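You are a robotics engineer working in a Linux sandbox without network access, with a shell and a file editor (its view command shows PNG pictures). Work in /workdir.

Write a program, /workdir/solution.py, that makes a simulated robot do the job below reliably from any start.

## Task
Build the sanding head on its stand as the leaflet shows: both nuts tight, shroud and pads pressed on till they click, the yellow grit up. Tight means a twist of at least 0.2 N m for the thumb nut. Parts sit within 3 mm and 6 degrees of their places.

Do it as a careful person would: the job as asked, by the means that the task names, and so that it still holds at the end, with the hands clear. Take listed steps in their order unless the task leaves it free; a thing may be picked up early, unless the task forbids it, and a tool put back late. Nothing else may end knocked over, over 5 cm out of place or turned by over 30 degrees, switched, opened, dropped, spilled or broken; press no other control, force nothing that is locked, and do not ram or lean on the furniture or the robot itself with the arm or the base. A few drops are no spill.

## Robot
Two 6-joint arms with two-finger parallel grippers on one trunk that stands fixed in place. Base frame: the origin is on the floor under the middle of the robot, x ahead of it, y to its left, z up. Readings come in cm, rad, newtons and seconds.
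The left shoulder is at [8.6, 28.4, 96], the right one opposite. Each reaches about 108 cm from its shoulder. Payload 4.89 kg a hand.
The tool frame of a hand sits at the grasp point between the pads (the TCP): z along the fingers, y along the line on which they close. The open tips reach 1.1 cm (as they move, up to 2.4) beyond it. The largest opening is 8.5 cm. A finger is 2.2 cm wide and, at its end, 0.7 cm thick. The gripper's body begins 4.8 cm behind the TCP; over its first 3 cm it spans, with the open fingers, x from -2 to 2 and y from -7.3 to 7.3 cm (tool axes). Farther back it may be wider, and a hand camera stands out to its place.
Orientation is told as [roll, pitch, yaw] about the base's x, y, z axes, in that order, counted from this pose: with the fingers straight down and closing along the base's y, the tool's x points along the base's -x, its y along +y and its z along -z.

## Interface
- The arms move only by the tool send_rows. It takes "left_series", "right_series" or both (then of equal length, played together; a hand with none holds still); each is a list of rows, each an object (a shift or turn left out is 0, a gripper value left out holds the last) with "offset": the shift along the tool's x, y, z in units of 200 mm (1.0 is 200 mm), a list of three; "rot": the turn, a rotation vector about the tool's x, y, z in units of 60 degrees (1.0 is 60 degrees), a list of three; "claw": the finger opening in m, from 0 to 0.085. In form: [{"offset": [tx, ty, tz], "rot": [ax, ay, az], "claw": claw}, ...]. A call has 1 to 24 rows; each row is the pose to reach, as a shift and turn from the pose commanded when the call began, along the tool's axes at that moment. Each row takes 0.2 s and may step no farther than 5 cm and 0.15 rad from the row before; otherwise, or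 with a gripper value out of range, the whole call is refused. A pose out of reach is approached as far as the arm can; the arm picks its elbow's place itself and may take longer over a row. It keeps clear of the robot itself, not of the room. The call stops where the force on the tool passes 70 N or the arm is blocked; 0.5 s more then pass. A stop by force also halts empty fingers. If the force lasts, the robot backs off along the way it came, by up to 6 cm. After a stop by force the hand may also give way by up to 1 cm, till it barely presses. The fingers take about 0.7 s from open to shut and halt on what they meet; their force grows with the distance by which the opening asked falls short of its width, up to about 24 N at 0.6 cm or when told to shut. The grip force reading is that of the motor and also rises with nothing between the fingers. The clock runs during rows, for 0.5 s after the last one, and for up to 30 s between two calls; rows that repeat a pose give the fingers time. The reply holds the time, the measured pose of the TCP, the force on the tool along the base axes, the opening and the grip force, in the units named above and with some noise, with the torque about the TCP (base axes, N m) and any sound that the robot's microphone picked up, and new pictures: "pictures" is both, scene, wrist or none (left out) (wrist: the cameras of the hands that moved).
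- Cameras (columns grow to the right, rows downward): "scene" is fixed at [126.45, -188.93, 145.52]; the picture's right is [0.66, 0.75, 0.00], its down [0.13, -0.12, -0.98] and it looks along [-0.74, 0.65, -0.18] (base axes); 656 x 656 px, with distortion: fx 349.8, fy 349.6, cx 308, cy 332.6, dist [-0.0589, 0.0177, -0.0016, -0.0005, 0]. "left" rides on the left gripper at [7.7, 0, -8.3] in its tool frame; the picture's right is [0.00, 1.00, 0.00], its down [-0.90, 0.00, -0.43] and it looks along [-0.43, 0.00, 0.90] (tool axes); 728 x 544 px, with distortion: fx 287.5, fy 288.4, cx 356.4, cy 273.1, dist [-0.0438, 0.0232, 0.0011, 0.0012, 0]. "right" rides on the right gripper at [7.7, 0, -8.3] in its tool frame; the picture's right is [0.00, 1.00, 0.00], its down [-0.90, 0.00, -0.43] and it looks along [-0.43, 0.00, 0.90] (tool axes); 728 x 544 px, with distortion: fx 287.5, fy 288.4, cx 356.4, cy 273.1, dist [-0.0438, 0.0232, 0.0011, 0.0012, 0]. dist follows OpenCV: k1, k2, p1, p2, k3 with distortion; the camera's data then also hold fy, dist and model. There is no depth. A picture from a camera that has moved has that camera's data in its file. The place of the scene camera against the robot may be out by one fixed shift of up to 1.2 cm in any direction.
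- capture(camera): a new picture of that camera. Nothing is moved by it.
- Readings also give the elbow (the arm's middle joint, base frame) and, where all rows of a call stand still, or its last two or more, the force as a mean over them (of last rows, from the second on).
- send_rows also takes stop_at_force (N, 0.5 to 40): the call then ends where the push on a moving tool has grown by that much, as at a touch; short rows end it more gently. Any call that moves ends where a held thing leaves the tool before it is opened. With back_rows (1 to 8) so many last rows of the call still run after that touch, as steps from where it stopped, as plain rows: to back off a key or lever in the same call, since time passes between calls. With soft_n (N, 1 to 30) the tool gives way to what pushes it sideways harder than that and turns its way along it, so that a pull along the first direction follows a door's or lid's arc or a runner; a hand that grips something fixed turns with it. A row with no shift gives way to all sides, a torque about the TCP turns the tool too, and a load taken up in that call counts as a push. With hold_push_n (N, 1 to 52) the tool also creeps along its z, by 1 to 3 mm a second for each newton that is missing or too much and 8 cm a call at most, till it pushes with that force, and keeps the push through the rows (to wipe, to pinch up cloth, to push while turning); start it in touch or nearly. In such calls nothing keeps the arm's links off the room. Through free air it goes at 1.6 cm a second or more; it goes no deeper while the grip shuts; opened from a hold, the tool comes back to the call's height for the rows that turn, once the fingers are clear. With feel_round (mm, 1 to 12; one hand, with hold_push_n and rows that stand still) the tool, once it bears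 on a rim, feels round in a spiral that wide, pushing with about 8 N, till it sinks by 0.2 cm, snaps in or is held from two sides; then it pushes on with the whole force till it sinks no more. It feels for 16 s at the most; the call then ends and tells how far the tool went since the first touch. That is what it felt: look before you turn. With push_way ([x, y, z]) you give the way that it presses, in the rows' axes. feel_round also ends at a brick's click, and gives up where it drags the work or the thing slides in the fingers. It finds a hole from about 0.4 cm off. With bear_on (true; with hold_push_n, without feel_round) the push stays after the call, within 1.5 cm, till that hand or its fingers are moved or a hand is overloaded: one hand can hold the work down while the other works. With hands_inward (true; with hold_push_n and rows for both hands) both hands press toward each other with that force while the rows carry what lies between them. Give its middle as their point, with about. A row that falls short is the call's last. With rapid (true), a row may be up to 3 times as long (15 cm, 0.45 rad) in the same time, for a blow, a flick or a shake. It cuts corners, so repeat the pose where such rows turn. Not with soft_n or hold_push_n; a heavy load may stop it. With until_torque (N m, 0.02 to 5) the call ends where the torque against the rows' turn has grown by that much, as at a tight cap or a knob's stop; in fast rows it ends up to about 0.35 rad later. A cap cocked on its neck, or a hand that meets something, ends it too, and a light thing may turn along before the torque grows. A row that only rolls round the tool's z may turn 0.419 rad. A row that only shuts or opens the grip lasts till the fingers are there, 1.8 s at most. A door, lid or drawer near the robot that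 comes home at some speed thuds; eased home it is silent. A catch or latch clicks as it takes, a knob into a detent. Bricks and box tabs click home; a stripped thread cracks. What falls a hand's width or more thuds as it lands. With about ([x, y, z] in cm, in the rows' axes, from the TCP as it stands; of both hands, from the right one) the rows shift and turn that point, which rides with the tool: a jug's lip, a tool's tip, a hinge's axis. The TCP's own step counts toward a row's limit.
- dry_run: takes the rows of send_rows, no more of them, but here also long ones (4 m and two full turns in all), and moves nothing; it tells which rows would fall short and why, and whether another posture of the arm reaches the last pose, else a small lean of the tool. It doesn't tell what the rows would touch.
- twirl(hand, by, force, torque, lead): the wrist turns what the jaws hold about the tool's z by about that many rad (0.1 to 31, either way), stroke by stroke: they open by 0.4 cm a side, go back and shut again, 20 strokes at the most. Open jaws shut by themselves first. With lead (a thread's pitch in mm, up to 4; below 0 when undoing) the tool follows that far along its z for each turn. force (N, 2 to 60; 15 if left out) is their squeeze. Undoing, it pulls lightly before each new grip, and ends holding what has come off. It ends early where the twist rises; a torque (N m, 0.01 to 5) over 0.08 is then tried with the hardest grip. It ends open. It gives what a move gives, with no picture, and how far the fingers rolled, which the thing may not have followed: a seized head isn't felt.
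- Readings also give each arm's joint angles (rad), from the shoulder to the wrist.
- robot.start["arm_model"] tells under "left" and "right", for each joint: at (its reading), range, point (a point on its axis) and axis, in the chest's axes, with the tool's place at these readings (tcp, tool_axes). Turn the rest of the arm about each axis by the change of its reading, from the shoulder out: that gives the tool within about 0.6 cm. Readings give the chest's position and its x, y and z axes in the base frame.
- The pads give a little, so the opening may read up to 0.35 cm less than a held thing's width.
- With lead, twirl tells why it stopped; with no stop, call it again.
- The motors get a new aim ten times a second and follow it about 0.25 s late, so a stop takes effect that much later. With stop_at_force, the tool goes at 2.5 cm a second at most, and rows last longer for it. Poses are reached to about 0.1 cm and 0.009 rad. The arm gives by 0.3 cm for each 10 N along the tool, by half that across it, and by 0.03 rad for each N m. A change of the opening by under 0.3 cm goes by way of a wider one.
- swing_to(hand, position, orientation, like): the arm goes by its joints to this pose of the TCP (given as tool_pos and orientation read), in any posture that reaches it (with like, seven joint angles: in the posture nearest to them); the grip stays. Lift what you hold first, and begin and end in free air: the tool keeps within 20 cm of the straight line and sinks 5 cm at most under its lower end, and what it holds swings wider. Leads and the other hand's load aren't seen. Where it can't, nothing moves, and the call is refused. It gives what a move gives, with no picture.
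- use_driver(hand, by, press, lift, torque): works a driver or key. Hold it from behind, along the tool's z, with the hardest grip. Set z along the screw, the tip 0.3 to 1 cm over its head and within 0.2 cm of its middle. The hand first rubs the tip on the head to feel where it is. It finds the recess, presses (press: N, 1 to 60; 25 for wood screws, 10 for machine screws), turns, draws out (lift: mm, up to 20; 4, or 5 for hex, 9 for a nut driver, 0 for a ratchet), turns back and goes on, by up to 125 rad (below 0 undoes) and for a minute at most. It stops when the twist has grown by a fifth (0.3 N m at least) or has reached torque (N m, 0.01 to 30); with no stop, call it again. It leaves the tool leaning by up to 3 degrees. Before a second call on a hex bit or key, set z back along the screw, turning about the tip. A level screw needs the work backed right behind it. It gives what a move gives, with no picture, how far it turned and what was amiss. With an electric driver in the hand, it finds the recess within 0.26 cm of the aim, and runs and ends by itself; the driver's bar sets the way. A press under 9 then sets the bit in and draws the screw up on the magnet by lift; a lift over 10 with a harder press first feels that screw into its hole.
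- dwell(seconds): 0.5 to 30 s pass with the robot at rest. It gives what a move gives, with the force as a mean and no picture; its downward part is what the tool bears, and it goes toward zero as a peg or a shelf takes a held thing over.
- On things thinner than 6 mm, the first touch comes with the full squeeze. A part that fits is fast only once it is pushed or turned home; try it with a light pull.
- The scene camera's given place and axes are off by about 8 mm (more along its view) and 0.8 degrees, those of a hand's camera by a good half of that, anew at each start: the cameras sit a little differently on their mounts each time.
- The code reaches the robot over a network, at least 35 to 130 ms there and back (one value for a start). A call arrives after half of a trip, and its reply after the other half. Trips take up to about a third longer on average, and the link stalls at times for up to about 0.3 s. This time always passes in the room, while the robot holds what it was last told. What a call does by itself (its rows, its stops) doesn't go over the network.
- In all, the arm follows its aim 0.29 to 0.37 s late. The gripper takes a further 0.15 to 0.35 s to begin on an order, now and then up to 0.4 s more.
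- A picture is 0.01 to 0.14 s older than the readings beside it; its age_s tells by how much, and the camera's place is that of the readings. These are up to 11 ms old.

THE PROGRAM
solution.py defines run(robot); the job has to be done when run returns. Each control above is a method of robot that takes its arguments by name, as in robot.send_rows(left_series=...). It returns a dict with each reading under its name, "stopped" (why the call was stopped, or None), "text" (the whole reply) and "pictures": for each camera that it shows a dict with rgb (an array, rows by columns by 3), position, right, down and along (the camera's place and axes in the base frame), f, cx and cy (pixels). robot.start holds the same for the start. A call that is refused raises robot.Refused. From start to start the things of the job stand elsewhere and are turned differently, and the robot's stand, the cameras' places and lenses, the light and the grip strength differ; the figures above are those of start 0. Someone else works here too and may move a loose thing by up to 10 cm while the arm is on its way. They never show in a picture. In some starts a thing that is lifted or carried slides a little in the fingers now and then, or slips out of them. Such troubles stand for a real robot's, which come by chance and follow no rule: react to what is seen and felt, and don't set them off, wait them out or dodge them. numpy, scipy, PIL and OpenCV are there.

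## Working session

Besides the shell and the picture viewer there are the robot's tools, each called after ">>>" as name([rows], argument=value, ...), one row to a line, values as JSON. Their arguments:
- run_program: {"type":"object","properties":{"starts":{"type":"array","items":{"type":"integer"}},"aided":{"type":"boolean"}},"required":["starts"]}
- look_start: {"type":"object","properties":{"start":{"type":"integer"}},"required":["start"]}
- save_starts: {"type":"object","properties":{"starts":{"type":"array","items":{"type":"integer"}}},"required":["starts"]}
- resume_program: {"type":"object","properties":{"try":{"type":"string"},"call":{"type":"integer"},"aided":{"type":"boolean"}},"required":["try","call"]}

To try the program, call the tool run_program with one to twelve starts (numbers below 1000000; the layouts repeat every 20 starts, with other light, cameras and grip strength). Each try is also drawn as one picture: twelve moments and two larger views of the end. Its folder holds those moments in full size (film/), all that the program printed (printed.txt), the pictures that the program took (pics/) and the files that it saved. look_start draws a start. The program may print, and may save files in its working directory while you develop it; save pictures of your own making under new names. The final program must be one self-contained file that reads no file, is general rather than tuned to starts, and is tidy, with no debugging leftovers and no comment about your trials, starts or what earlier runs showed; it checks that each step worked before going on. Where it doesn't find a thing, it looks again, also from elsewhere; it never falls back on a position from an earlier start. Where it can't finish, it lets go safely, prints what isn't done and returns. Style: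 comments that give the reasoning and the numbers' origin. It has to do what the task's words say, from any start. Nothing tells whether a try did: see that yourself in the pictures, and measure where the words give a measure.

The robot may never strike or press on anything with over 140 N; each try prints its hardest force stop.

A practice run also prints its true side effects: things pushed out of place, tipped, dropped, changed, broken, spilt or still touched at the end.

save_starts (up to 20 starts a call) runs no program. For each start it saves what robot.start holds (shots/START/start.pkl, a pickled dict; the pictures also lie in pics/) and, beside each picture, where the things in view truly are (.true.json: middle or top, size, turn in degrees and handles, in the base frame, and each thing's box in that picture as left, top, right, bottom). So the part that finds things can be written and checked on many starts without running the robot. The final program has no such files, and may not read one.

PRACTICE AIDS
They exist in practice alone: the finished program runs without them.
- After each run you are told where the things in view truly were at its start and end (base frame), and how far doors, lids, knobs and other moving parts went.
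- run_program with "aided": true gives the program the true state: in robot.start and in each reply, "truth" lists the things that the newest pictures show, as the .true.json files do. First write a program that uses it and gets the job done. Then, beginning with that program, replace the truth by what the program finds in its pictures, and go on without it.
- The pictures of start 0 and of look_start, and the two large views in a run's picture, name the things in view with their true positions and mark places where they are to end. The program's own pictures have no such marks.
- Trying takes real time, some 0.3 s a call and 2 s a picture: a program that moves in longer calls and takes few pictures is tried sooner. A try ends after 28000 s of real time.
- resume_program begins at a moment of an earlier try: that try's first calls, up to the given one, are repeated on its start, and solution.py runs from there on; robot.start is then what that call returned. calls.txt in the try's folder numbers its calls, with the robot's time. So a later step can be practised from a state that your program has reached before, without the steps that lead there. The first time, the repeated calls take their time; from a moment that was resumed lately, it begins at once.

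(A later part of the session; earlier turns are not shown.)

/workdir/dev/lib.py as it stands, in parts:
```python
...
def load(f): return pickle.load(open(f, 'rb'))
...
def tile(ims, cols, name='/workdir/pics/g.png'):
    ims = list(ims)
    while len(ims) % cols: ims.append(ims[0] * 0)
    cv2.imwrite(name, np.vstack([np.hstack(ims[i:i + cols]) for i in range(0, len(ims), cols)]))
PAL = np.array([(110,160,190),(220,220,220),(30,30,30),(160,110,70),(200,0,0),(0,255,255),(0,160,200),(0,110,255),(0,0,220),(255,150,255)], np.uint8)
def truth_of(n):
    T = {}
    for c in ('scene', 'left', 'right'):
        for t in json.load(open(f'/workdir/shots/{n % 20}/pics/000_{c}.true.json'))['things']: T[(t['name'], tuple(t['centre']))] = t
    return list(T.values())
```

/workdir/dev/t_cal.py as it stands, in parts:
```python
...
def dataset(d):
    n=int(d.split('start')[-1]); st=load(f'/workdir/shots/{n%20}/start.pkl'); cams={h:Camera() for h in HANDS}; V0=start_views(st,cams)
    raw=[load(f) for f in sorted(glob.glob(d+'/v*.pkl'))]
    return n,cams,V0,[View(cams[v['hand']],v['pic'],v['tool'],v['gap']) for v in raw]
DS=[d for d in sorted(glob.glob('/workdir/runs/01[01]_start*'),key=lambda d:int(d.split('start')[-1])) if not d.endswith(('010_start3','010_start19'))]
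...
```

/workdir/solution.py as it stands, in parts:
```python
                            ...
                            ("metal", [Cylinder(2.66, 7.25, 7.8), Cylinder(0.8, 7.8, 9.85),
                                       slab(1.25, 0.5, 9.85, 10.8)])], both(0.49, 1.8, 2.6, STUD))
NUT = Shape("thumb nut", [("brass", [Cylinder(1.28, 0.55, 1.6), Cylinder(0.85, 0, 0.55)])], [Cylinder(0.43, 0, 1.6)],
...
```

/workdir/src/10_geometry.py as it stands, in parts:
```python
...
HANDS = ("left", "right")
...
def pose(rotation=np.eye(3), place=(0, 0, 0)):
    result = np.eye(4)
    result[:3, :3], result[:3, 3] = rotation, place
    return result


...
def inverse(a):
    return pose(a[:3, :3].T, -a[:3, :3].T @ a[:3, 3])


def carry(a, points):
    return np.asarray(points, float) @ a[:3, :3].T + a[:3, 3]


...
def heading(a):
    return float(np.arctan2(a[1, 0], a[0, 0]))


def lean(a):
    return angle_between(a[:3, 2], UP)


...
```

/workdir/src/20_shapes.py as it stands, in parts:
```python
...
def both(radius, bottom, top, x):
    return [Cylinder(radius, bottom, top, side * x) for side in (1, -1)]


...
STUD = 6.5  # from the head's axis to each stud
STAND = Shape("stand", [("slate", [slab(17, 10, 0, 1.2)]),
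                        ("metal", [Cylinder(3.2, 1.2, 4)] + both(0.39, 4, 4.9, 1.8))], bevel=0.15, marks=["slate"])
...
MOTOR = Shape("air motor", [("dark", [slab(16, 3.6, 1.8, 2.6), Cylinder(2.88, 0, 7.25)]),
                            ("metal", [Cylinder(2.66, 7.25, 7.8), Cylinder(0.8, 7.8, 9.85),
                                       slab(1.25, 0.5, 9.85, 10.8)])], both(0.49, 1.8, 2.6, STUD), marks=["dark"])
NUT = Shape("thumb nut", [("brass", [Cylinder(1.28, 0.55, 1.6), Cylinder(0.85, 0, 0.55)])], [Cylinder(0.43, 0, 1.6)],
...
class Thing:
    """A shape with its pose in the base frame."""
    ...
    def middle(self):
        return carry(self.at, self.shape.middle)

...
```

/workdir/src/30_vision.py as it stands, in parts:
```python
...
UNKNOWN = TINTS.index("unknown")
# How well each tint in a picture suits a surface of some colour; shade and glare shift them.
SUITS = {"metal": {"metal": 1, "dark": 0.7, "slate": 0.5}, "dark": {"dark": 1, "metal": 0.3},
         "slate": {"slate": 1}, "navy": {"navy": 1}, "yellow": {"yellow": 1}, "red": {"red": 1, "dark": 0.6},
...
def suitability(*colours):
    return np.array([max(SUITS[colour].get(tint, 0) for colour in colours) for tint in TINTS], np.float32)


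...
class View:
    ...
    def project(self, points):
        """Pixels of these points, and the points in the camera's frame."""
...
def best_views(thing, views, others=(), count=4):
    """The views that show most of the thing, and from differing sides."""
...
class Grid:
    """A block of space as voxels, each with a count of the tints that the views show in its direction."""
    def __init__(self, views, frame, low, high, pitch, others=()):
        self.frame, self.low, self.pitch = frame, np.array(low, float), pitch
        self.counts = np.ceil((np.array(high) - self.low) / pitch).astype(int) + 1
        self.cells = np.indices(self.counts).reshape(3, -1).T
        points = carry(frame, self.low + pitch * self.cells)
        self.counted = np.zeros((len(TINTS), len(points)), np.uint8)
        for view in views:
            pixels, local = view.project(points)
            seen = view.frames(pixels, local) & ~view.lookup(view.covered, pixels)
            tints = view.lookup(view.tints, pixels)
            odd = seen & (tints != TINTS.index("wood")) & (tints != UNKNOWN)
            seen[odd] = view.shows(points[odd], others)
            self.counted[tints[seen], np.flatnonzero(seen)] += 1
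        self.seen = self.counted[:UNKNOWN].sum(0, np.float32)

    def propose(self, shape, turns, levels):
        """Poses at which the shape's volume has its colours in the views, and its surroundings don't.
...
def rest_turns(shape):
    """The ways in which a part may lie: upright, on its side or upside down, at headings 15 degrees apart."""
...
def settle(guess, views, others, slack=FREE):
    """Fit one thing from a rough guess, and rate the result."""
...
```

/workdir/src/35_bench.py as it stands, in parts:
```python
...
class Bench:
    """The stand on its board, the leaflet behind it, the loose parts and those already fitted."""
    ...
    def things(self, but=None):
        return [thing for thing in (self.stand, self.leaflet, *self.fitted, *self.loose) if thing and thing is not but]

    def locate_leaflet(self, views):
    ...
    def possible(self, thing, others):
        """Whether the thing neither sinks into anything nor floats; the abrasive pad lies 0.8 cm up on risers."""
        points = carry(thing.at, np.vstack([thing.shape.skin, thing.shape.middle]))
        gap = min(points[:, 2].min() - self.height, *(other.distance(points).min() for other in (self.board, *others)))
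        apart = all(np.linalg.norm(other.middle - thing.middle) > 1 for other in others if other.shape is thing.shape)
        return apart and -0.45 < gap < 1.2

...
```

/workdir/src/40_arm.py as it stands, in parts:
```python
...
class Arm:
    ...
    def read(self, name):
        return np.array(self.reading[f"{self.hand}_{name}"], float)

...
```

```bash
cd /workdir; for f in dev/lib.py dev/t_cal.py dev/t_parts.py dev/par.sh dev/survey_exp.py dev/fake.py dev/mech.py dev/t_stand.py; do echo "#### $f"; cat $f; done
```

```text
#### dev/lib.py
import glob, pickle, json, os, sys, time
for _f in sorted(glob.glob('/workdir/src/[1-9]*.py')):
    exec(compile(open(_f).read(), _f, 'exec'))
np.set_printoptions(precision=3, suppress=True, linewidth=170)
BYNAME = {s.name: s for s in (PLATE, BUFFER, MOTOR, NUT, FAN, SHROUD, BACKING, ABRASIVE)}
BYNAME['wrist stand'] = STAND
def load(f): return pickle.load(open(f, 'rb'))
def true_thing(t):
    """upright things only"""
    s = BYNAME.get(t['name'])
    if s is None or t['tilt']: return None
    return Thing(s, pose(turn(UP * np.radians(t['yaw'])), [*t['centre'][:2], t['foot_top_z'][0]]))
def tool_of(r, h): return pose(Rotation.from_euler('xyz', r[h + '_orientation']).as_matrix() @ FINGERS_DOWN, r[h + '_tool_pos'])
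def start_views(st, cams): return [View(cams[h], st['pictures'][h], tool_of(st, h), st[h + '_finger_gap']) for h in HANDS]
def draw(view, things, k=1, others=(), colour=(0, 0, 255)):
    im = cv2.resize(view.picture['rgb'][:, :, ::-1], None, fx=k, fy=k, interpolation=cv2.INTER_CUBIC)
    for t in things:
        e = Edges(view, t, [o for o in list(things) + list(others) if o is not t])
        for a in view.project(carry(t.at, e.samples[:, :3]))[0]: cv2.circle(im, tuple(np.round((a + .5) * k - .5).astype(int)), 1 if k < 3 else 2, colour, -1)
    return im
def crop(view, thing, size=220, others=(), extra=()):
    q = view.project(carry(thing.at, thing.shape.skin))[0]; c = (q.min(0) + q.max(0)) / 2; r = np.ptp(q, axis=0).max() / 2 + 8; k = size / (2 * r)
    M = np.array([[k, 0, size / 2 - k * c[0]], [0, k, size / 2 - k * c[1]]])
    im = cv2.warpAffine(view.picture['rgb'][:, :, ::-1], M, (size, size), flags=cv2.INTER_CUBIC)
    for t in [thing, *extra]:
        e = Edges(view, t, [o for o in others if o is not t])
        for a in view.project(carry(t.at, e.samples[:, :3]))[0]: cv2.circle(im, tuple(np.round(M @ np.r_[a, 1]).astype(int)), 1, (0, 0, 255) if t is thing else (0, 255, 0), -1)
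    return im
def tile(ims, cols, name='/workdir/pics/g.png'):
    ims = list(ims)
    while len(ims) % cols: ims.append(ims[0] * 0)
    cv2.imwrite(name, np.vstack([np.hstack(ims[i:i + cols]) for i in range(0, len(ims), cols)]))
PAL = np.array([(110,160,190),(220,220,220),(30,30,30),(160,110,70),(200,0,0),(0,255,255),(0,160,200),(0,110,255),(0,0,220),(255,150,255)], np.uint8)
def truth_of(n):
    T = {}
    for c in ('scene', 'left', 'right'):
        for t in json.load(open(f'/workdir/shots/{n % 20}/pics/000_{c}.true.json'))['things']: T[(t['name'], tuple(t['centre']))] = t
    return list(T.values())
#### dev/t_cal.py
exec(open('/workdir/dev/lib.py').read())
def dataset(d):
    n=int(d.split('start')[-1]); st=load(f'/workdir/shots/{n%20}/start.pkl'); cams={h:Camera() for h in HANDS}; V0=start_views(st,cams)
    raw=[load(f) for f in sorted(glob.glob(d+'/v*.pkl'))]
    return n,cams,V0,[View(cams[v['hand']],v['pic'],v['tool'],v['gap']) for v in raw]
DS=[d for d in sorted(glob.glob('/workdir/runs/01[01]_start*'),key=lambda d:int(d.split('start')[-1])) if not d.endswith(('010_start3','010_start19'))]
if __name__=='__main__':
  for d in DS:
    n,cams,V0,V=dataset(d); T=true_thing([t for t in truth_of(n) if t['name']=='wrist stand'][0]); t0=time.time()
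    s=Thing(STAND,moved(T.at,np.random.default_rng(n).uniform(-.8,.8,3)))
    far=[v for v in V if np.linalg.norm(v.at[:3,3]-s.middle)>33]+V0
    s,=adjust([s],far,(3,3,3,1e-4,1e-4,.5),COARSE,cameras=list(cams.values()))
    s,=adjust([s],V+V0,(3,3,3,1e-4,1e-4,.5),(14,12,10,8,6,5,4,3,3,2,2,2),cameras=list(cams.values()))
    each=np.array([adjust([s],[v],SLIDING,FINE)[0].at[:2,3]-s.at[:2,3] for v in V])
    print(n,'%.1fs'%(time.time()-t0),s.at[:3,3]-T.at[:3,3],'%.2f'%np.degrees(heading(s.at)-heading(T.at)),'agree %.2f min %.2f'%(agreement(s,V),min(agreement(s,[v]) for v in V)),'single',np.abs(each).max().round(3),cams['left'].correction,cams['right'].correction)
    pickle.dump((s.at,{h:c.correction for h,c in cams.items()}),open(f'/tmp/w/cal{n}.pkl','wb'))
#### dev/t_parts.py
__name__='x'; exec(open('/workdir/dev/t_cal.py').read())
ims=[]; sel=[int(a) for a in sys.argv[1:]]
def short(s): return s.name.split()[-1][:3] if 'pad' not in s.name else s.name[:3]
for d in DS:
    if sel and int(d.split('start')[-1]) not in sel: continue
    n,cams,V0,V=dataset(d); at,cor=load(f'/tmp/w/cal{n}.pkl'); t0=time.time()
    for h in HANDS: cams[h].correction=cor[h]
    V=V+V0; TR=truth_of(n); B=Bench(Thing(STAND,at)); B.locate_leaflet(V); leaf=B.leaflet
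    o='%d leaf%.0f %s '%(n,100*leaf.quality,[np.r_[carry(leaf.at@inverse(LEAFLET_LEAN),[0,9.65,0])[:2]-t['centre'][:2],np.degrees(heading(leaf.at))-t['yaw']].round(1).tolist() for t in TR if t['name']=='leaflet'])
    B.take_stock(V)
    for f in B.loose:
        shape=f.shape; t=min([t for t in TR if t['name']==shape.name],key=lambda t:np.linalg.norm(f.middle-t['centre']))
        tl=np.degrees(lean(f.at)); tl=min(tl,180-tl) if shape.either_way else tl; e=np.linalg.norm(f.middle-t['centre'])
        bad=e>.3 or abs(tl-t['tilt'])>6
        o+='%s%.0f%s '%(short(shape),100*f.quality,' BAD e%.1f t%.0f/%d'%(e,tl,t['tilt']) if bad else '')
        if bad or f.quality<.45: ims+=[crop(v,f,200,B.things()) for v in (best_views(f,V,B.things(f))+V)[:2]]
    print(o,'MISSING'*bool(B.missing()),*[short(s) for s in B.missing()],'%.0fs'%(time.time()-t0),flush=True); pickle.dump([(f.shape.name,f.at) for f in B.loose],open(f'/tmp/w/parts{n}.pkl','wb'))
if ims: tile(ims,6,'/workdir/pics/g%s.png'%(sel[0] if sel else ''))
#### dev/par.sh
export OMP_NUM_THREADS=1 OPENBLAS_NUM_THREADS=1; python3 $1 0 1 2 3 4 8 9 > /tmp/w/a.txt 2>&1 & python3 $1 10 14 15 16 17 18 19 > /tmp/w/b.txt 2>&1; wait; cat /tmp/w/a.txt /tmp/w/b.txt
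#### dev/survey_exp.py
import pickle
def lookpose(target, distance, yaw, tilt_vec, frame):
    """tool pose whose camera has the target at picture row ~190"""
    R = frame @ turn(np.radians(tilt_vec)) @ turn(UP * (np.pi / 2 + np.radians(yaw))) @ FINGERS_DOWN
    sight = unit([-0.17, 0, 1])
    return pose(R, target - R @ (np.array([7.7, 0, -8.3]) + distance * sight))
def run(robot):
    np.set_printoptions(precision=2, suppress=True)
    arms = {h: Arm(robot, h) for h in HANDS}
    T = [t for t in robot.start['truth'] if t['name'] == 'wrist stand'][0]
    S = pose(turn(UP * np.radians(T['yaw'])), [*T['centre'][:2], T['foot_top_z'][0]])
    F = S[:3, :3]
    things = [Thing(Shape('parts', [('wood', [slab(90, 44, 0, 11)])], pitch=5), S), Thing(LEAFLET, S @ shift(-3, 17, -1.2) @ LEAFLET_LEAN)]
    n = 0
    def room(h): return Room(74, things, arms['left' if h == 'right' else 'right'].spine())
    def park(h):
        s = 1 if h == 'left' else -1
        arms[h].travel(pose(FINGERS_DOWN, (38, 52 * s, 108)), room(h))
    park('right')
    for h in HANDS:
        a = arms[h]; s = -1 if h == 'left' else 1
        plan = [((s * 26, 0, 0), 36, 0, (12, 0, 0)), ((s * 8, 0, 0), 38, 0, (12, 0, 0)),
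                ((0, 0, 3), 24, -65, (22, 0, 0)), ((0, 0, 3), 24, -65, (0, 25, 0)), ((0, 0, 3), 20, 0, (0, 0, 0)), ((0, 0, 3), 24, 65, (0, -25, 0)), ((0, 0, 3), 24, 65, (22, 0, 0))]
        if h == 'right': plan = plan[:2] + plan[:1:-1]
        for target, d, yaw, tilt in plan:
            P = lookpose(carry(S, target), d, yaw, tilt, F)
            post = a.kinematics.posture(P)
            ok = a.kinematics.reaches(post)
            if not ok: continue
            try: a.travel(P, room(h))
            except Trouble as e: print('TROUBLE', e); continue
            r = robot.capture(camera=h)
            pickle.dump(dict(pic=r['pictures'][h], hand=h, tool=a.measured, gap=a.opening, truth=r.get('truth')), open('v%02d.pkl' % n, 'wb')); n += 1
            e0 = a.measured[:3, 3] - P[:3, 3]; e1 = np.array(r['pictures'][h]['position']) - carry(P, [7.7, 0, -8.3])
            if np.linalg.norm(e0) > .2:
                a.reading = robot.dwell(seconds=.5); e2 = a.measured[:3, 3] - P[:3, 3]; a.reading = robot.dwell(seconds=1)
                print(h, n, e0, 'cam', e1, e2, a.measured[:3, 3] - P[:3, 3])
        park(h)
    pickle.dump({k: v for k, v in robot.start.items()}, open('start.pkl', 'wb'))
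#### dev/fake.py
# kinematic stand-in for the robot: follows rows exactly, no pictures
exec(open('/workdir/dev/lib.py').read())
class Fake:
    class Refused(Exception): pass
    def __init__(s, n):
        s.start = load(f'/workdir/shots/{n}/start.pkl'); s.r = dict(s.start); s.r['stopped'] = None
        s.start['truth'] = json.load(open(f'/workdir/shots/{n}/pics/000_left.true.json'))['things']
    def send_rows(s, **kw):
        for h in HANDS:
            rows = kw.get(h + '_series')
            if not rows: continue
            P = pose(Rotation.from_euler('xyz', s.r[h + '_orientation']).as_matrix() @ FINGERS_DOWN, s.r[h + '_tool_pos']); last = P
            for row in rows:
                Q = P @ pose(turn(np.array(row['rot']) * np.pi / 3), np.array(row['offset']) * 20)
                d, a = gap_between(last, Q); assert d <= 5 and a <= .15, (d, a); last = Q
            s.r = dict(s.r); s.r[h + '_tool_pos'] = Q[:3, 3]; s.r[h + '_orientation'] = Rotation.from_matrix(Q[:3, :3] @ FINGERS_DOWN).as_euler('xyz'); s.r['clock'] += .2 * len(rows) + .6
        return s.r
    def capture(s, camera): return {'pictures': {camera: None}}
#### dev/mech.py
import pickle
np.set_printoptions(precision=3,suppress=True,linewidth=160)
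def tool_down(yaw,p): return pose(turn(UP*yaw)@FINGERS_DOWN,p)
def tip(g): return 1.1-4.4+np.sqrt(5.75**2-(g/2-.55)**2)
class A:
    def __init__(s,robot,h):
        s.r=robot; s.h=h; s.last=robot.start; s.cmd=s.now()
    def now(s): return pose(Rotation.from_euler('xyz',s.last[s.h+'_orientation']).as_matrix()@FINGERS_DOWN,s.last[s.h+'_tool_pos'])
    def tell(s,tag):
        r=s.last;h=s.h
        extra={k:str(v)[:170].replace('the force on the tool changed by as much as was asked; the commanded pose now lies on the row\'s line, as far along as the tool got','FORCE') for k,v in r.items() if not any(k.startswith(x) for x in('stopped in','arm_model','left_','right_','chest','text','pictures','truth','clock','left joints','right joints')) and v is not None}
        print('%s t=%.1f'%(tag,r['clock']),r[h+'_tool_pos'],r[h+'_orientation'],'F',r[h+'_force'],'T',r[h+'_wrist_torque'],'gap',r[h+'_finger_gap'],r[h+'_gripper_force'],extra)
    def rows(s,ps,claw=None,**kw):
        out=[]
        for P in ps:
            d=inverse(s.cmd)@P; row={'offset':(d[:3,3]/20).tolist(),'rot':(turn_vector(d)/(np.pi/3)).tolist()}
            if claw is not None: row['claw']=claw/100
            out.append(row)
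        s.last=s.r.send_rows(**{s.h+'_series':out},**kw)
        s.cmd=ps[-1]
        d,a=gap_between(s.cmd,s.now())
        if s.last['stopped'] or 'hold_push_n' in kw or d>.25 or a>.015: s.cmd=s.now()
        return s.last
    def go(s,P,claw=None,step=4.,**kw):
        d,a=gap_between(s.cmd,P); n=max(1,int(np.ceil(max(d/step,a/.14))))
        ps=[between(s.cmd,P,i/n) for i in range(1,n+1)]
        for i in range(0,n,24):
            if s.rows(ps[i:i+24],claw,**kw)['stopped']: break
    def grip(s,g): s.rows([s.cmd]*2,g)
    def creep(s,P,hs):
        bias=np.zeros(3)
        for h in hs:
            s.go(moved(P,UP*h+bias)); e=moved(P,UP*h)[:3,3]-s.now()[:3,3]; print('   err',e); bias=bias+.7*e
        return moved(P,bias)
    def snap(s,name):
        r=s.r.capture(camera=s.h); pickle.dump(dict(pic=r['pictures'][s.h],tool=s.now(),gap=s.last[s.h+'_finger_gap'],truth=r.get('truth')),open(name+'.pkl','wb'))
        return r.get('truth')
    def over(s,P,z,claw=None):
        c=s.cmd
        if c[2,3]<z: s.go(pose(c[:3,:3],[c[0,3],c[1,3],z]))
        s.go(pose(P[:3,:3],[P[0,3],P[1,3],z]),claw)
S=np.array([59.01,8.79,75.2]); Y=np.radians(-45.0); U=np.array([np.cos(Y),np.sin(Y),0])
def show(tr,name):
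    for t in tr or []:
        if t['name'] in(name,): print('   TRUE',t['name'],t['centre'],t['yaw'],t['tilt'],t['foot_top_z'],{k:v for k,v in t.items() if k not in('name','centre','yaw','tilt','foot_top_z','size','box')})
def pick(a,tag,p,yaw,w,tipz,z=92):
    P=tool_down(yaw,np.array(p)+UP*(tipz+tip(w))); a.over(P,z,min(8.5,w+1.6)); a.go(moved(P,UP*7)); a.snap(tag+'_pre'); Q=a.creep(P,[4,2]); a.go(Q); a.grip(0); a.tell(tag+' gripped'); a.snap(tag+'_grip')
    a.go(moved(a.cmd,UP*6)); a.tell(tag+' lifted'); a.snap(tag+'_held')
def put(a,tag,name,p,yaw,w,tipz,entry,z,push=10):
    P=tool_down(yaw,np.array(p)+UP*(tipz+tip(w))); a.over(P,z); Q=a.creep(P,[entry+1.5,entry+.9,entry+.3]); show(a.snap(tag+'_above'),name)
    a.go(moved(Q,-UP*.3),step=.25,stop_at_force=6); a.tell(tag+' down'); print('   short',a.now()[2,3]-P[2,3])
    if a.now()[2,3]-P[2,3]>.4:
        a.rows([a.cmd]*3,hold_push_n=push,feel_round=3); a.tell(tag+' felt'); print('   short',a.now()[2,3]-P[2,3])
    else:
        a.rows([a.cmd]*8,hold_push_n=push); a.tell(tag+' pushed'); print('   short',a.now()[2,3]-P[2,3])
    show(a.snap(tag+'_in'),name)
def free(a,tag,name,w,up=7):
    a.grip(w+1.2); a.tell(tag+' open'); a.go(moved(a.cmd,UP*up)); show(a.snap(tag+'_after'),name)
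def short(r): return (r['stopped'] or '')[:150]
def put2(a,tag,name,p,yaw,w,tipz,entry,z,force=2,over=.15):
    P=tool_down(yaw,np.array(p)+UP*(tipz+tip(w))); a.over(P,z); Q=a.creep(P,[entry+2,entry+1.3,entry+.8,entry+.3]); show(a.snap(tag+'_above'),name)
    for i in range(4):
        a.go(moved(Q,-UP*over),step=.1,stop_at_force=force); a.tell(tag+' down'); print('   short',a.now()[2,3]-P[2,3],'lat',(a.now()-P)[:2,3])
        if a.now()[2,3]-P[2,3]<.12: break
    show(a.snap(tag+'_in'),name)
    return P
def rawrows(a,items,**kw):
    out=[]
    for P,c in items:
        d=inverse(a.cmd)@P; out.append({'offset':(d[:3,3]/20).tolist(),'rot':(turn_vector(d)/(np.pi/3)).tolist(),'claw':c/100})
    a.last=a.r.send_rows(**{a.h+'_series':out},**kw); a.cmd=items[-1][0]
    if a.last['stopped']: a.cmd=a.now()
def tighten(a,C,n_fast):
    # C: hand over the nut at the middle of its stroke, gripping
    H=np.pi/4; dz=.125/4
    a.cmd=a.cmd; a.go(C@spin(H)); z=0
    def stroke(z,g):
        B=moved(C,-UP*z)
        return [(B@spin(H),3.3)]+[(B@spin(H-k*H/2),3.3) for k in range(1,5)]+[(B@spin(-H),3.3),(B@spin(-H),g)],[(moved(B,-UP*dz*k/4)@spin(-H+k*H/2),g) for k in range(1,5)]+[(moved(B,-UP*dz)@spin(H),g)]
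    for i in range(n_fast//2):
        p,q=stroke(z,0); z+=dz; p2,q2=stroke(z,0); z+=dz
        rawrows(a,p+q+p2+q2); a.tell('fast')
        if i%3==0: show(a.snap('s'),'thumb nut')
    hit=0
    for i in range(14):
        p,q=stroke(z,0); z+=dz
        rawrows(a,p); a.tell('  reg'); B=a.cmd
        rawrows(a,[(moved(B,-UP*dz*k/8)@spin(k*H/4),0) for k in range(1,9)],until_torque=.3); a.tell('slow'); tr=a.snap('s'); show(tr,'thumb nut')
        if a.last['stopped']:
            a.last=a.r.dwell(seconds=.5); a.tell('dwell')
            show(tr,'wrist stand'); show(tr,'air motor'); hit+=1
            a.grip(3.3); a.go(moved(C,-UP*z)@spin(H))
            if hit==2: break
    a.grip(3.5); a.go(moved(C,-UP*z)); a.go(moved(a.cmd,UP*10))
#### dev/t_stand.py
exec(open('/workdir/dev/lib.py').read())
ims=[]
for n in range(20):
    t0=time.time(); st=load(f'shots/{n}/start.pkl'); cams={h:Camera() for h in HANDS}; V=start_views(st,cams)
    g=Grid(V,np.eye(4),(20,-55,60),(110,55,96),1.0); t1=time.time()
    props=g.propose(STAND,[turn(UP*a) for a in np.arange(12)*np.pi/12],np.arange(62,90,2),6); t2=time.time()
    res=[]
    for p in props:
        f,=adjust([p],V,(5,5,5,1e-4,1e-4,.5),COARSE); res.append((agreement(f,V),f))
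    res.sort(key=lambda r:-r[0]); T=true_thing([t for t in truth_of(n) if t['name']=='wrist stand'][0])
    print(n,'%.1f %.1f %.1f'%(t1-t0,t2-t1,time.time()-t2),props[0].at[:3,3]-T.at[:3,3],np.array([r[0] for r in res]),res[0][1].at[:3,3]-T.at[:3,3],round((np.degrees(heading(res[0][1].at)-heading(T.at))+90)%180-90,1))
    if n in (1,7,19):
        for v in V: im=PAL[v.tints]; im[v.covered]//=2; ims.append(im)
tile(ims,2)
```

View /workdir/start0/pics/000_scene.png

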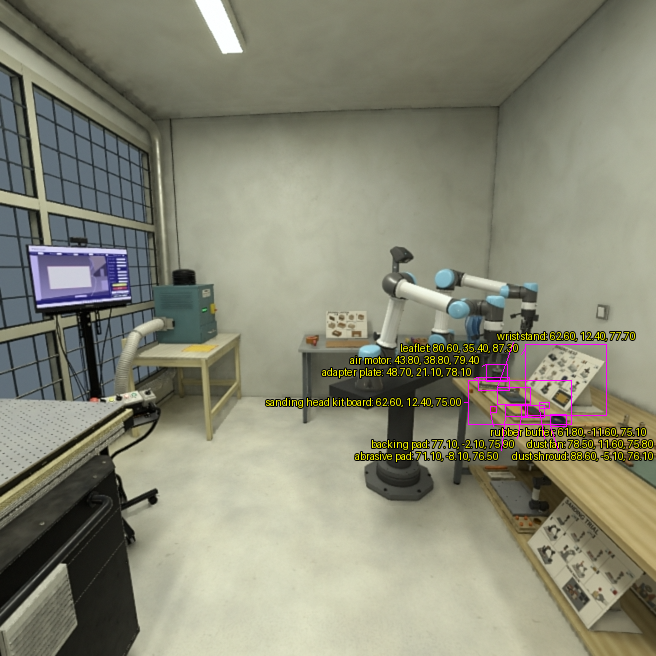

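View /workdir/pics/g0.png

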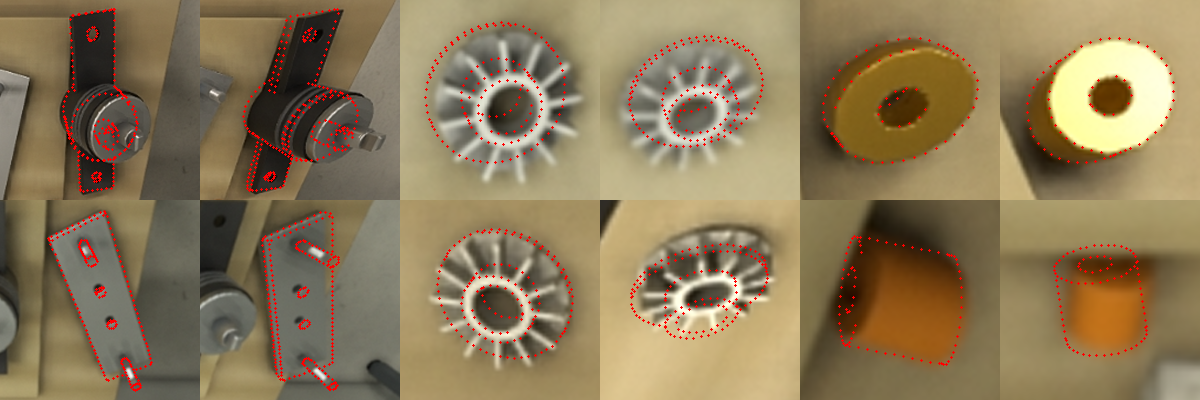

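```bash
cd /workdir; cat > dev/t_m.py <<'EOF'
__name__='x'; exec(open('/workdir/dev/t_cal.py').read())
ims=[]; sel=[int(a) for a in sys.argv[1:]]
for d in DS:
    if sel and int(d.split('start')[-1]) not in sel: continue
    n,cams,V0,V=dataset(d); at,cor=load(f'/tmp/w/cal{n}.pkl'); t0=time.time()
    for h in HANDS: cams[h].correction=cor[h]
    V=V+V0; TR=truth_of(n); B=Bench(Thing(STAND,at))
    t=[t for t in TR if t['name']=='air motor'][0]
    grid = Grid(V, B.board.at, (-52, -26, -2), (50, 30, 13), 0.5, B.things())
    places=grid.propose(MOTOR, rest_turns(MOTOR), (-1.2,0,1))
    print(n,t['centre'],t['tilt'],t['yaw'],len(places))
    for k,p in enumerate(places[:4]):
        e=np.linalg.norm(p[0].middle-t['centre'])
        print('  place',k,'off %.1f'%e,len(p))
        if e<6:
            for g in p:
                f=settle(g,V,B.things()); print('     guess tilt %.0f yaw %.0f e %.1f -> tilt %.0f yaw %.0f e %.1f q %.2f'%(np.degrees(lean(g.at)),np.degrees(heading(g.at)),np.linalg.norm(g.middle-t['centre']),np.degrees(lean(f.at)),np.degrees(heading(f.at)),np.linalg.norm(f.middle-t['centre']),f.quality),B.possible(f,B.things()))
    T=Thing(MOTOR,pose(np.eye(3),np.array(t['centre'])-MOTOR.middle))
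    for v in best_views(T,V)[:2]:
        q=v.project(T.middle[None])[0][0].astype(int); 
        for im in (v.picture['rgb'][:,:,::-1],PAL[v.tints]):
            ims.append(cv2.getRectSubPix(np.ascontiguousarray(im),(240,240),tuple(map(float,q))))
tile(ims,4)
EOF
OMP_NUM_THREADS=1 python3 dev/t_m.py 0 4 10 16
```

```text
0 [43.8, 38.8, 79.4] 0 74.0 26
  place 0 off 27.8 6
  place 1 off 29.6 6
  place 2 off 34.9 6
  place 3 off 53.0 6
4 [49.3, 18.6, 80.6] 0 45.0 22
  place 0 off 25.6 5
  place 1 off 23.1 6
  place 2 off 33.1 6
  place 3 off 33.5 6
10 [34.1, 35.9, 76.9] 90 32.0 24
  place 0 off 28.2 6
  place 1 off 34.2 6
  place 2 off 19.1 6
  place 3 off 15.7 6
16 [47.9, 29.6, 79.9] 14 78.0 21
  place 0 off 44.1 6
  place 1 off 32.2 6
  place 2 off 54.2 6
  place 3 off 35.9 6
```

View /workdir/pics/g.png

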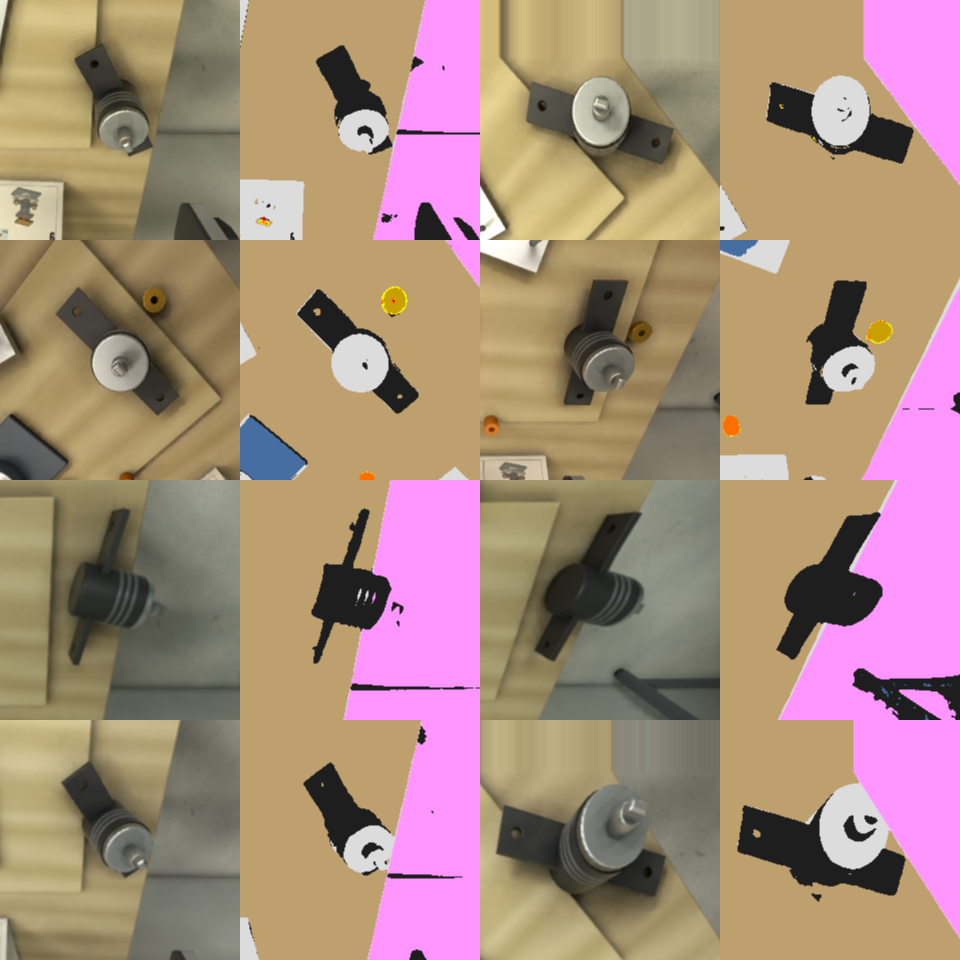

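```bash
cd /workdir; cat > dev/t_m2.py <<'EOF'
__name__='x'; exec(open('/workdir/dev/t_cal.py').read())
ims=[]; sel=[int(a) for a in sys.argv[1:]]
for d in DS:
    if sel and int(d.split('start')[-1]) not in sel: continue
    n,cams,V0,V=dataset(d); at,cor=load(f'/tmp/w/cal{n}.pkl'); t0=time.time()
    for h in HANDS: cams[h].correction=cor[h]
    V=V+V0; TR=truth_of(n); B=Bench(Thing(STAND,at)); B.locate_leaflet(V)
    t=[t for t in TR if t['name']=='air motor'][0]
    grid = Grid(V, B.board.at, (-52, -26, -2), (50, 30, 13), 0.5, B.things())
    places=grid.propose(MOTOR, rest_turns(MOTOR), (-1.2,0,1))
    print(n,carry(inverse(at),t['centre']),t['tilt'],t['yaw'],len(places))
    for k,p in enumerate(places[:12]):
        e=np.linalg.norm(p[0].middle-t['centre'])
        print('  place',k,'off %.1f'%e,carry(inverse(at),p[0].middle),'tilt %.0f'%np.degrees(lean(p[0].at)))
    votes=(suitability('dark')@grid.counted/(grid.seen+.15)).reshape(grid.counts); seen=grid.seen.reshape(grid.counts)
    for z in (4,12):
        ims+=[cv2.resize(np.clip(a,0,255).astype(np.uint8).T[::-1],None,fx=2.5,fy=2.5,interpolation=cv2.INTER_NEAREST) for a in (votes[:,:,z]*255,seen[:,:,z]*25)]
tile(ims,2)
EOF
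OMP_NUM_THREADS=1 python3 dev/t_m2.py 0 4
```

```text
0 [-31.915   5.472   4.265] 0 74.0 28
  place 0 off 27.8 [-52.  -13.5   1.5] tilt 90
  place 1 off 29.6 [-20.  -21.5   1.5] tilt 90
  place 2 off 34.9 [-13.5 -24.    1.5] tilt 90
  place 3 off 53.0 [20.5 -2.   1.5] tilt 90
  place 4 off 39.6 [ -3.  -21.5   1.5] tilt 90
  place 5 off 46.3 [  2. -26.   4.] tilt 180
  place 6 off 17.3 [-49.   3.   4.] tilt 180
  place 7 off 21.1 [-52.   11.5   6.5] tilt 180
  place 8 off 2.9 [-31.    5.5   1.5] tilt 90
  place 9 off 8.3 [-39.5   3.    6.5] tilt 180
  place 10 off 35.8 [ -9.  -22.    6.5] tilt 0
  place 11 off 21.0 [-43.5 -12.    4. ] tilt 180
4 [-23.753  -0.077   5.407] 0 45.0 24
  place 0 off 25.6 [-15.5 -24.    1.5] tilt 90
  place 1 off 23.1 [-43.   12.    1.5] tilt 90
  place 2 off 33.1 [ -2. -25.   4.] tilt 180
  place 3 off 33.5 [-52.  -18.    5.5] tilt 0
  place 4 off 28.6 [ -8.5 -24.    1.5] tilt 90
  place 5 off 58.0 [34.   3.   1.5] tilt 90
  place 6 off 28.8 [-45.   19.    1.5] tilt 90
  place 7 off 24.5 [-43.5 -14.5   6.5] tilt 180
  place 8 off 2.9 [-25.  -1.   3.] tilt 90
  place 9 off 22.5 [-22.  -22.5   4. ] tilt 0
  place 10 off 18.7 [-42.   4.   4.] tilt 180
  place 11 off 16.2 [-37.   9.   3.] tilt 90
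```

View /workdir/pics/g.png

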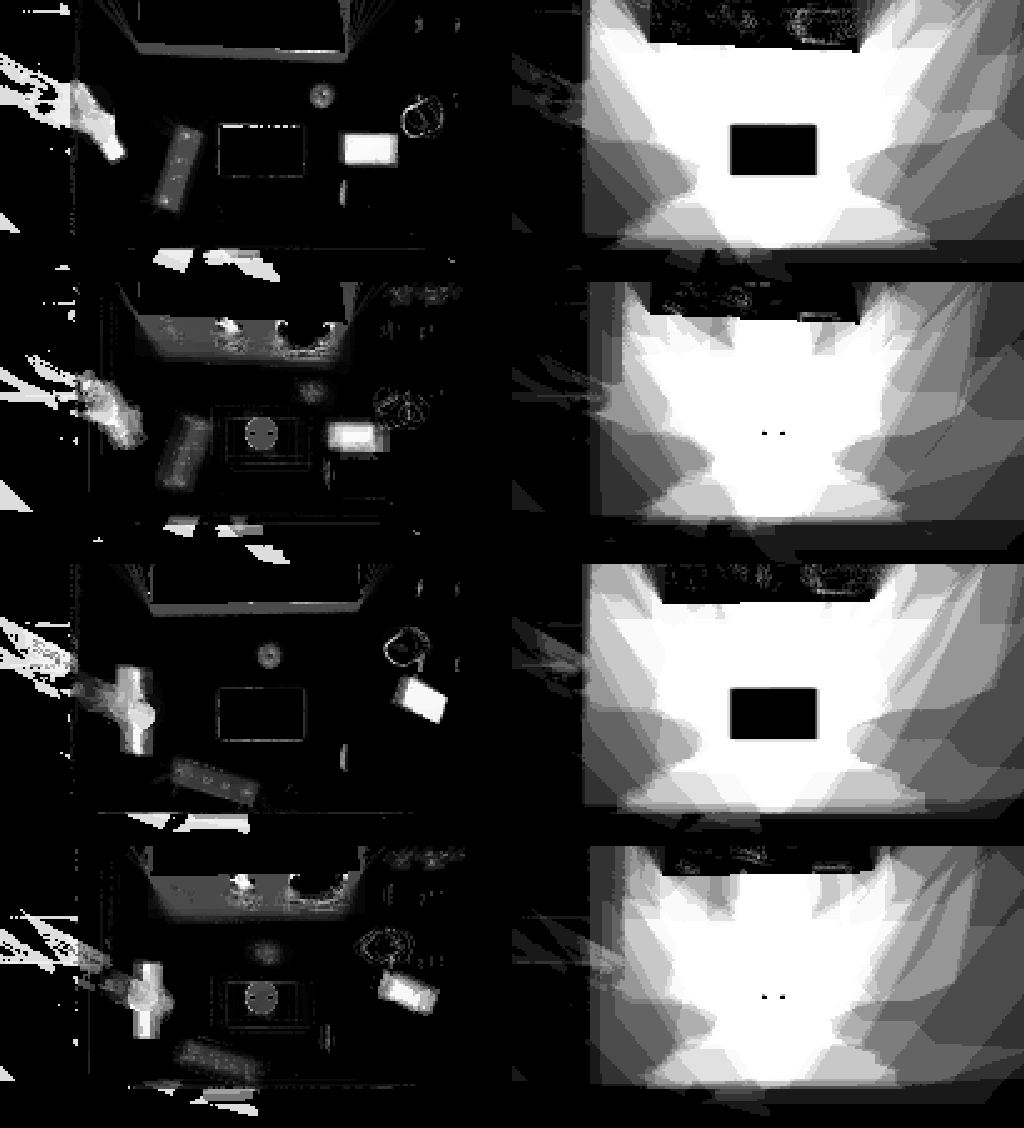

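```bash
cd /workdir; python3 - <<'EOF'
import re
p='src/30_vision.py'; s=open(p).read()
s=s.replace('''"metal": {"metal": 1, "dark": 0.7, "slate": 0.5}''','''"metal": {"metal": 1, "dark": 0.7, "slate": 0.5, "unknown": 0.4}''')
s=s.replace("self.seen = self.counted[:UNKNOWN].sum(0, np.float32)","self.seen = self.counted.sum(0, np.float32)")
open(p,'w').write(s)
p='src/20_shapes.py'; s=open(p).read()
s=s.replace('both(0.49, 1.8, 2.6, STUD), marks=["dark"])','both(0.49, 1.8, 2.6, STUD))')
open(p,'w').write(s)
EOF
sed -i 's/B=Bench(Thing(STAND,at))$/B=Bench(Thing(STAND,at)); B.locate_leaflet(V)/' dev/t_m.py; bash dev/par.sh dev/t_m.py
```

```text
0 [43.8, 38.8, 79.4] 0 74.0 22
  place 0 off 20.7 6
  place 1 off 0.5 6
     guess tilt 0 yaw 75 e 0.5 -> tilt 1 yaw 74 e 0.2 q 0.68 True
     guess tilt 90 yaw -120 e 3.5 -> tilt 92 yaw -116 e 4.2 q 0.09 False
     guess tilt 90 yaw 105 e 2.9 -> tilt 91 yaw 104 e 2.5 q 0.10 False
     guess tilt 180 yaw 75 e 0.6 -> tilt 169 yaw 77 e 0.3 q 0.14 True
     guess tilt 180 yaw 105 e 0.3 -> tilt 178 yaw 106 e 0.5 q 0.13 True
     guess tilt 0 yaw 45 e 1.4 -> tilt 2 yaw 43 e 0.2 q 0.26 True
  place 2 off 31.7 6
  place 3 off 51.8 6
1 [46.7, 20.7, 76.9] 90 45.0 20
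  place 0 off 0.4 6
     guess tilt 90 yaw -135 e 0.4 -> tilt 89 yaw -135 e 0.1 q 0.58 True
     guess tilt 90 yaw 75 e 2.6 -> tilt 92 yaw 72 e 3.1 q 0.14 True
     guess tilt 0 yaw 120 e 3.4 -> tilt 6 yaw 124 e 3.6 q 0.12 False
     guess tilt 0 yaw 45 e 3.5 -> tilt 11 yaw 35 e 3.2 q 0.20 False
     guess tilt 180 yaw 75 e 3.6 -> tilt 175 yaw 73 e 3.7 q 0.08 False
     guess tilt 180 yaw -45 e 3.4 -> tilt 170 yaw -50 e 2.5 q 0.12 False
  place 1 off 56.8 6
  place 2 off 57.6 6
  place 3 off 15.8 6
2 [39.5, 13.7, 79.9] 15 53.0 23
  place 0 off 3.8 6
     guess tilt 90 yaw -135 e 3.8 -> tilt 84 yaw -134 e 3.0 q 0.14 True
     guess tilt 90 yaw 75 e 3.7 -> tilt 90 yaw 77 e 4.4 q 0.07 False
     guess tilt 0 yaw 45 e 0.8 -> tilt 5 yaw 51 e 0.5 q 0.41 True
     guess tilt 180 yaw 45 e 1.0 -> tilt 175 yaw 46 e 1.4 q 0.10 False
     guess tilt 180 yaw 75 e 1.0 -> tilt 171 yaw 74 e 0.9 q 0.07 False
     guess tilt 0 yaw 105 e 1.6 -> tilt 2 yaw 108 e 2.0 q 0.11 False
  place 1 off 36.6 6
  place 2 off 25.9 6
  place 3 off 51.2 6
3 [58.8, 22.5, 80.6] 0 30.0 21
  place 0 off 26.1 6
  place 1 off 4.6 6
     guess tilt 90 yaw -165 e 4.6 -> tilt 90 yaw -167 e 5.1 q 0.11 False
     guess tilt 90 yaw 60 e 2.6 -> tilt 87 yaw 63 e 2.8 q 0.11 True
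     guess tilt 0 yaw 30 e 0.6 -> tilt 1 yaw 30 e 0.1 q 0.69 True
     guess tilt 0 yaw 90 e 0.3 -> tilt 1 yaw 94 e 0.1 q 0.26 True
     guess tilt 180 yaw 120 e 1.6 -> tilt 177 yaw 118 e 3.2 q 0.13 False
     guess tilt 180 yaw 75 e 2.2 -> tilt 173 yaw 73 e 2.5 q 0.10 False
  place 2 off 48.9 6
  place 3 off 37.9 6
4 [49.3, 18.6, 80.6] 0 45.0 17
  place 0 off 23.2 6
  place 1 off 3.0 6
     guess tilt 90 yaw -135 e 3.0 -> tilt 90 yaw -135 e 3.1 q 0.13 True
     guess tilt 0 yaw 45 e 0.3 -> tilt 0 yaw 45 e 0.1 q 0.72 True
     guess tilt 90 yaw 135 e 2.5 -> tilt 93 yaw 132 e 2.7 q 0.07 True
     guess tilt 180 yaw 60 e 1.7 -> tilt 178 yaw 56 e 3.1 q 0.18 False
     guess tilt 0 yaw 105 e 0.3 -> tilt 1 yaw 102 e 0.1 q 0.26 True
     guess tilt 180 yaw 90 e 1.5 -> tilt 178 yaw 89 e 3.1 q 0.11 False
  place 2 off 36.7 5
  place 3 off 29.0 4
8 [45.8, 15.1, 80.6] 0 45.0 25
  place 0 off 3.0 6
     guess tilt 90 yaw -135 e 3.0 -> tilt 87 yaw -136 e 2.9 q 0.12 True
     guess tilt 0 yaw 45 e 0.3 -> tilt 1 yaw 45 e 0.1 q 0.69 True
     guess tilt 90 yaw -165 e 1.7 -> tilt 88 yaw -165 e 0.9 q 0.09 False
     guess tilt 180 yaw 45 e 1.5 -> tilt 178 yaw 45 e 2.5 q 0.17 False
     guess tilt 180 yaw 75 e 1.5 -> tilt 176 yaw 70 e 2.4 q 0.08 False
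     guess tilt 0 yaw 105 e 0.3 -> tilt 2 yaw 107 e 0.1 q 0.23 True
  place 1 off 26.3 6
  place 2 off 20.4 5
  place 3 off 41.5 6
9 [51.0, 19.7, 80.6] 0 -58.0 20
  place 0 off 0.4 6
     guess tilt 0 yaw 120 e 0.4 -> tilt 0 yaw 122 e 0.1 q 0.69 True
     guess tilt 180 yaw 120 e 1.4 -> tilt 173 yaw 122 e 3.1 q 0.20 False
     guess tilt 0 yaw -45 e 1.2 -> tilt 0 yaw -58 e 0.1 q 0.69 True
     guess tilt 90 yaw 45 e 2.4 -> tilt 92 yaw 43 e 2.3 q 0.07 True
     guess tilt 180 yaw -45 e 1.4 -> tilt 177 yaw -45 e 2.9 q 0.13 False
     guess tilt 90 yaw 150 e 4.2 -> tilt 89 yaw 147 e 4.2 q 0.06 False
  place 1 off 28.0 6
  place 2 off 38.5 5
  place 3 off 44.7 6
10 [34.1, 35.9, 76.9] 90 32.0 23
  place 0 off 42.7 6
  place 1 off 1.0 6
     guess tilt 90 yaw -150 e 1.0 -> tilt 89 yaw -148 e 0.1 q 0.59 True
     guess tilt 90 yaw 75 e 2.9 -> tilt 90 yaw 75 e 3.3 q 0.11 True
     guess tilt 0 yaw 120 e 5.1 -> tilt 5 yaw 126 e 4.6 q 0.11 True
     guess tilt 0 yaw 45 e 3.9 -> tilt 9 yaw 38 e 3.7 q 0.24 False
     guess tilt 180 yaw 120 e 6.0 -> tilt 176 yaw 128 e 5.7 q 0.12 False
     guess tilt 180 yaw 75 e 3.8 -> tilt 173 yaw 70 e 3.7 q 0.10 False
  place 2 off 29.1 6
  place 3 off 18.8 6
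14 [47.8, 18.2, 80.6] 0 -148.0 22
  place 0 off 22.8 6
  place 1 off 3.5 6
     guess tilt 90 yaw -150 e 3.5 -> tilt 92 yaw -147 e 3.6 q 0.12 True
     guess tilt 90 yaw 60 e 2.6 -> tilt 88 yaw 62 e 2.6 q 0.10 True
     guess tilt 0 yaw 30 e 0.2 -> tilt 1 yaw 32 e 0.2 q 0.71 True
     guess tilt 0 yaw 90 e 1.1 -> tilt 2 yaw 95 e 0.2 q 0.25 True
     guess tilt 180 yaw 120 e 1.7 -> tilt 178 yaw 121 e 3.1 q 0.12 False
     guess tilt 180 yaw 75 e 1.6 -> tilt 178 yaw 70 e 3.1 q 0.14 False
  place 2 off 32.2 5
  place 3 off 24.7 5
15 [46.8, 28.7, 80.6] 0 175.0 21
  place 0 off 18.7 6
  place 1 off 25.4 6
  place 2 off 37.1 6
  place 3 off 19.5 6
16 [47.9, 29.6, 79.9] 14 78.0 20
  place 0 off 28.3 6
  place 1 off 35.0 4
  place 2 off 28.1 6
  place 3 off 42.4 6
17 [40.2, 21.8, 76.9] 90 -149.0 26
  place 0 off 43.8 6
  place 1 off 56.0 6
  place 2 off 26.8 6
  place 3 off 1.3 5
     guess tilt 90 yaw -150 e 1.3 -> tilt 89 yaw -149 e 0.1 q 0.53 True
     guess tilt 90 yaw 75 e 2.6 -> tilt 88 yaw 77 e 2.9 q 0.11 True
     guess tilt 180 yaw 75 e 3.6 -> tilt 177 yaw 76 e 2.6 q 0.09 False
     guess tilt 0 yaw 15 e 4.4 -> tilt 8 yaw 13 e 4.6 q 0.14 True
     guess tilt 180 yaw 105 e 4.2 -> tilt 173 yaw 104 e 4.0 q 0.09 False
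18 [46.7, 28.9, 76.9] 90 47.0 23
  place 0 off 49.6 6
  place 1 off 32.9 6
  place 2 off 38.7 4
  place 3 off 56.9 6
19 [55.8, 32.0, 80.6] 0 -128.0 23
  place 0 off 16.5 6
  place 1 off 19.8 6
  place 2 off 0.6 6
     guess tilt 0 yaw 60 e 0.6 -> tilt 1 yaw 52 e 0.1 q 0.69 True
     guess tilt 90 yaw -150 e 3.0 -> tilt 84 yaw -150 e 3.4 q 0.10 False
     guess tilt 180 yaw 75 e 1.9 -> tilt 176 yaw 71 e 3.0 q 0.20 False
     guess tilt 90 yaw 75 e 2.9 -> tilt 86 yaw 73 e 3.5 q 0.08 False
     guess tilt 0 yaw 30 e 1.5 -> tilt 6 yaw 30 e 1.2 q 0.24 False
     guess tilt 180 yaw 45 e 5.1 -> tilt 177 yaw 44 e 5.5 q 0.12 True
  place 3 off 33.6 6
```

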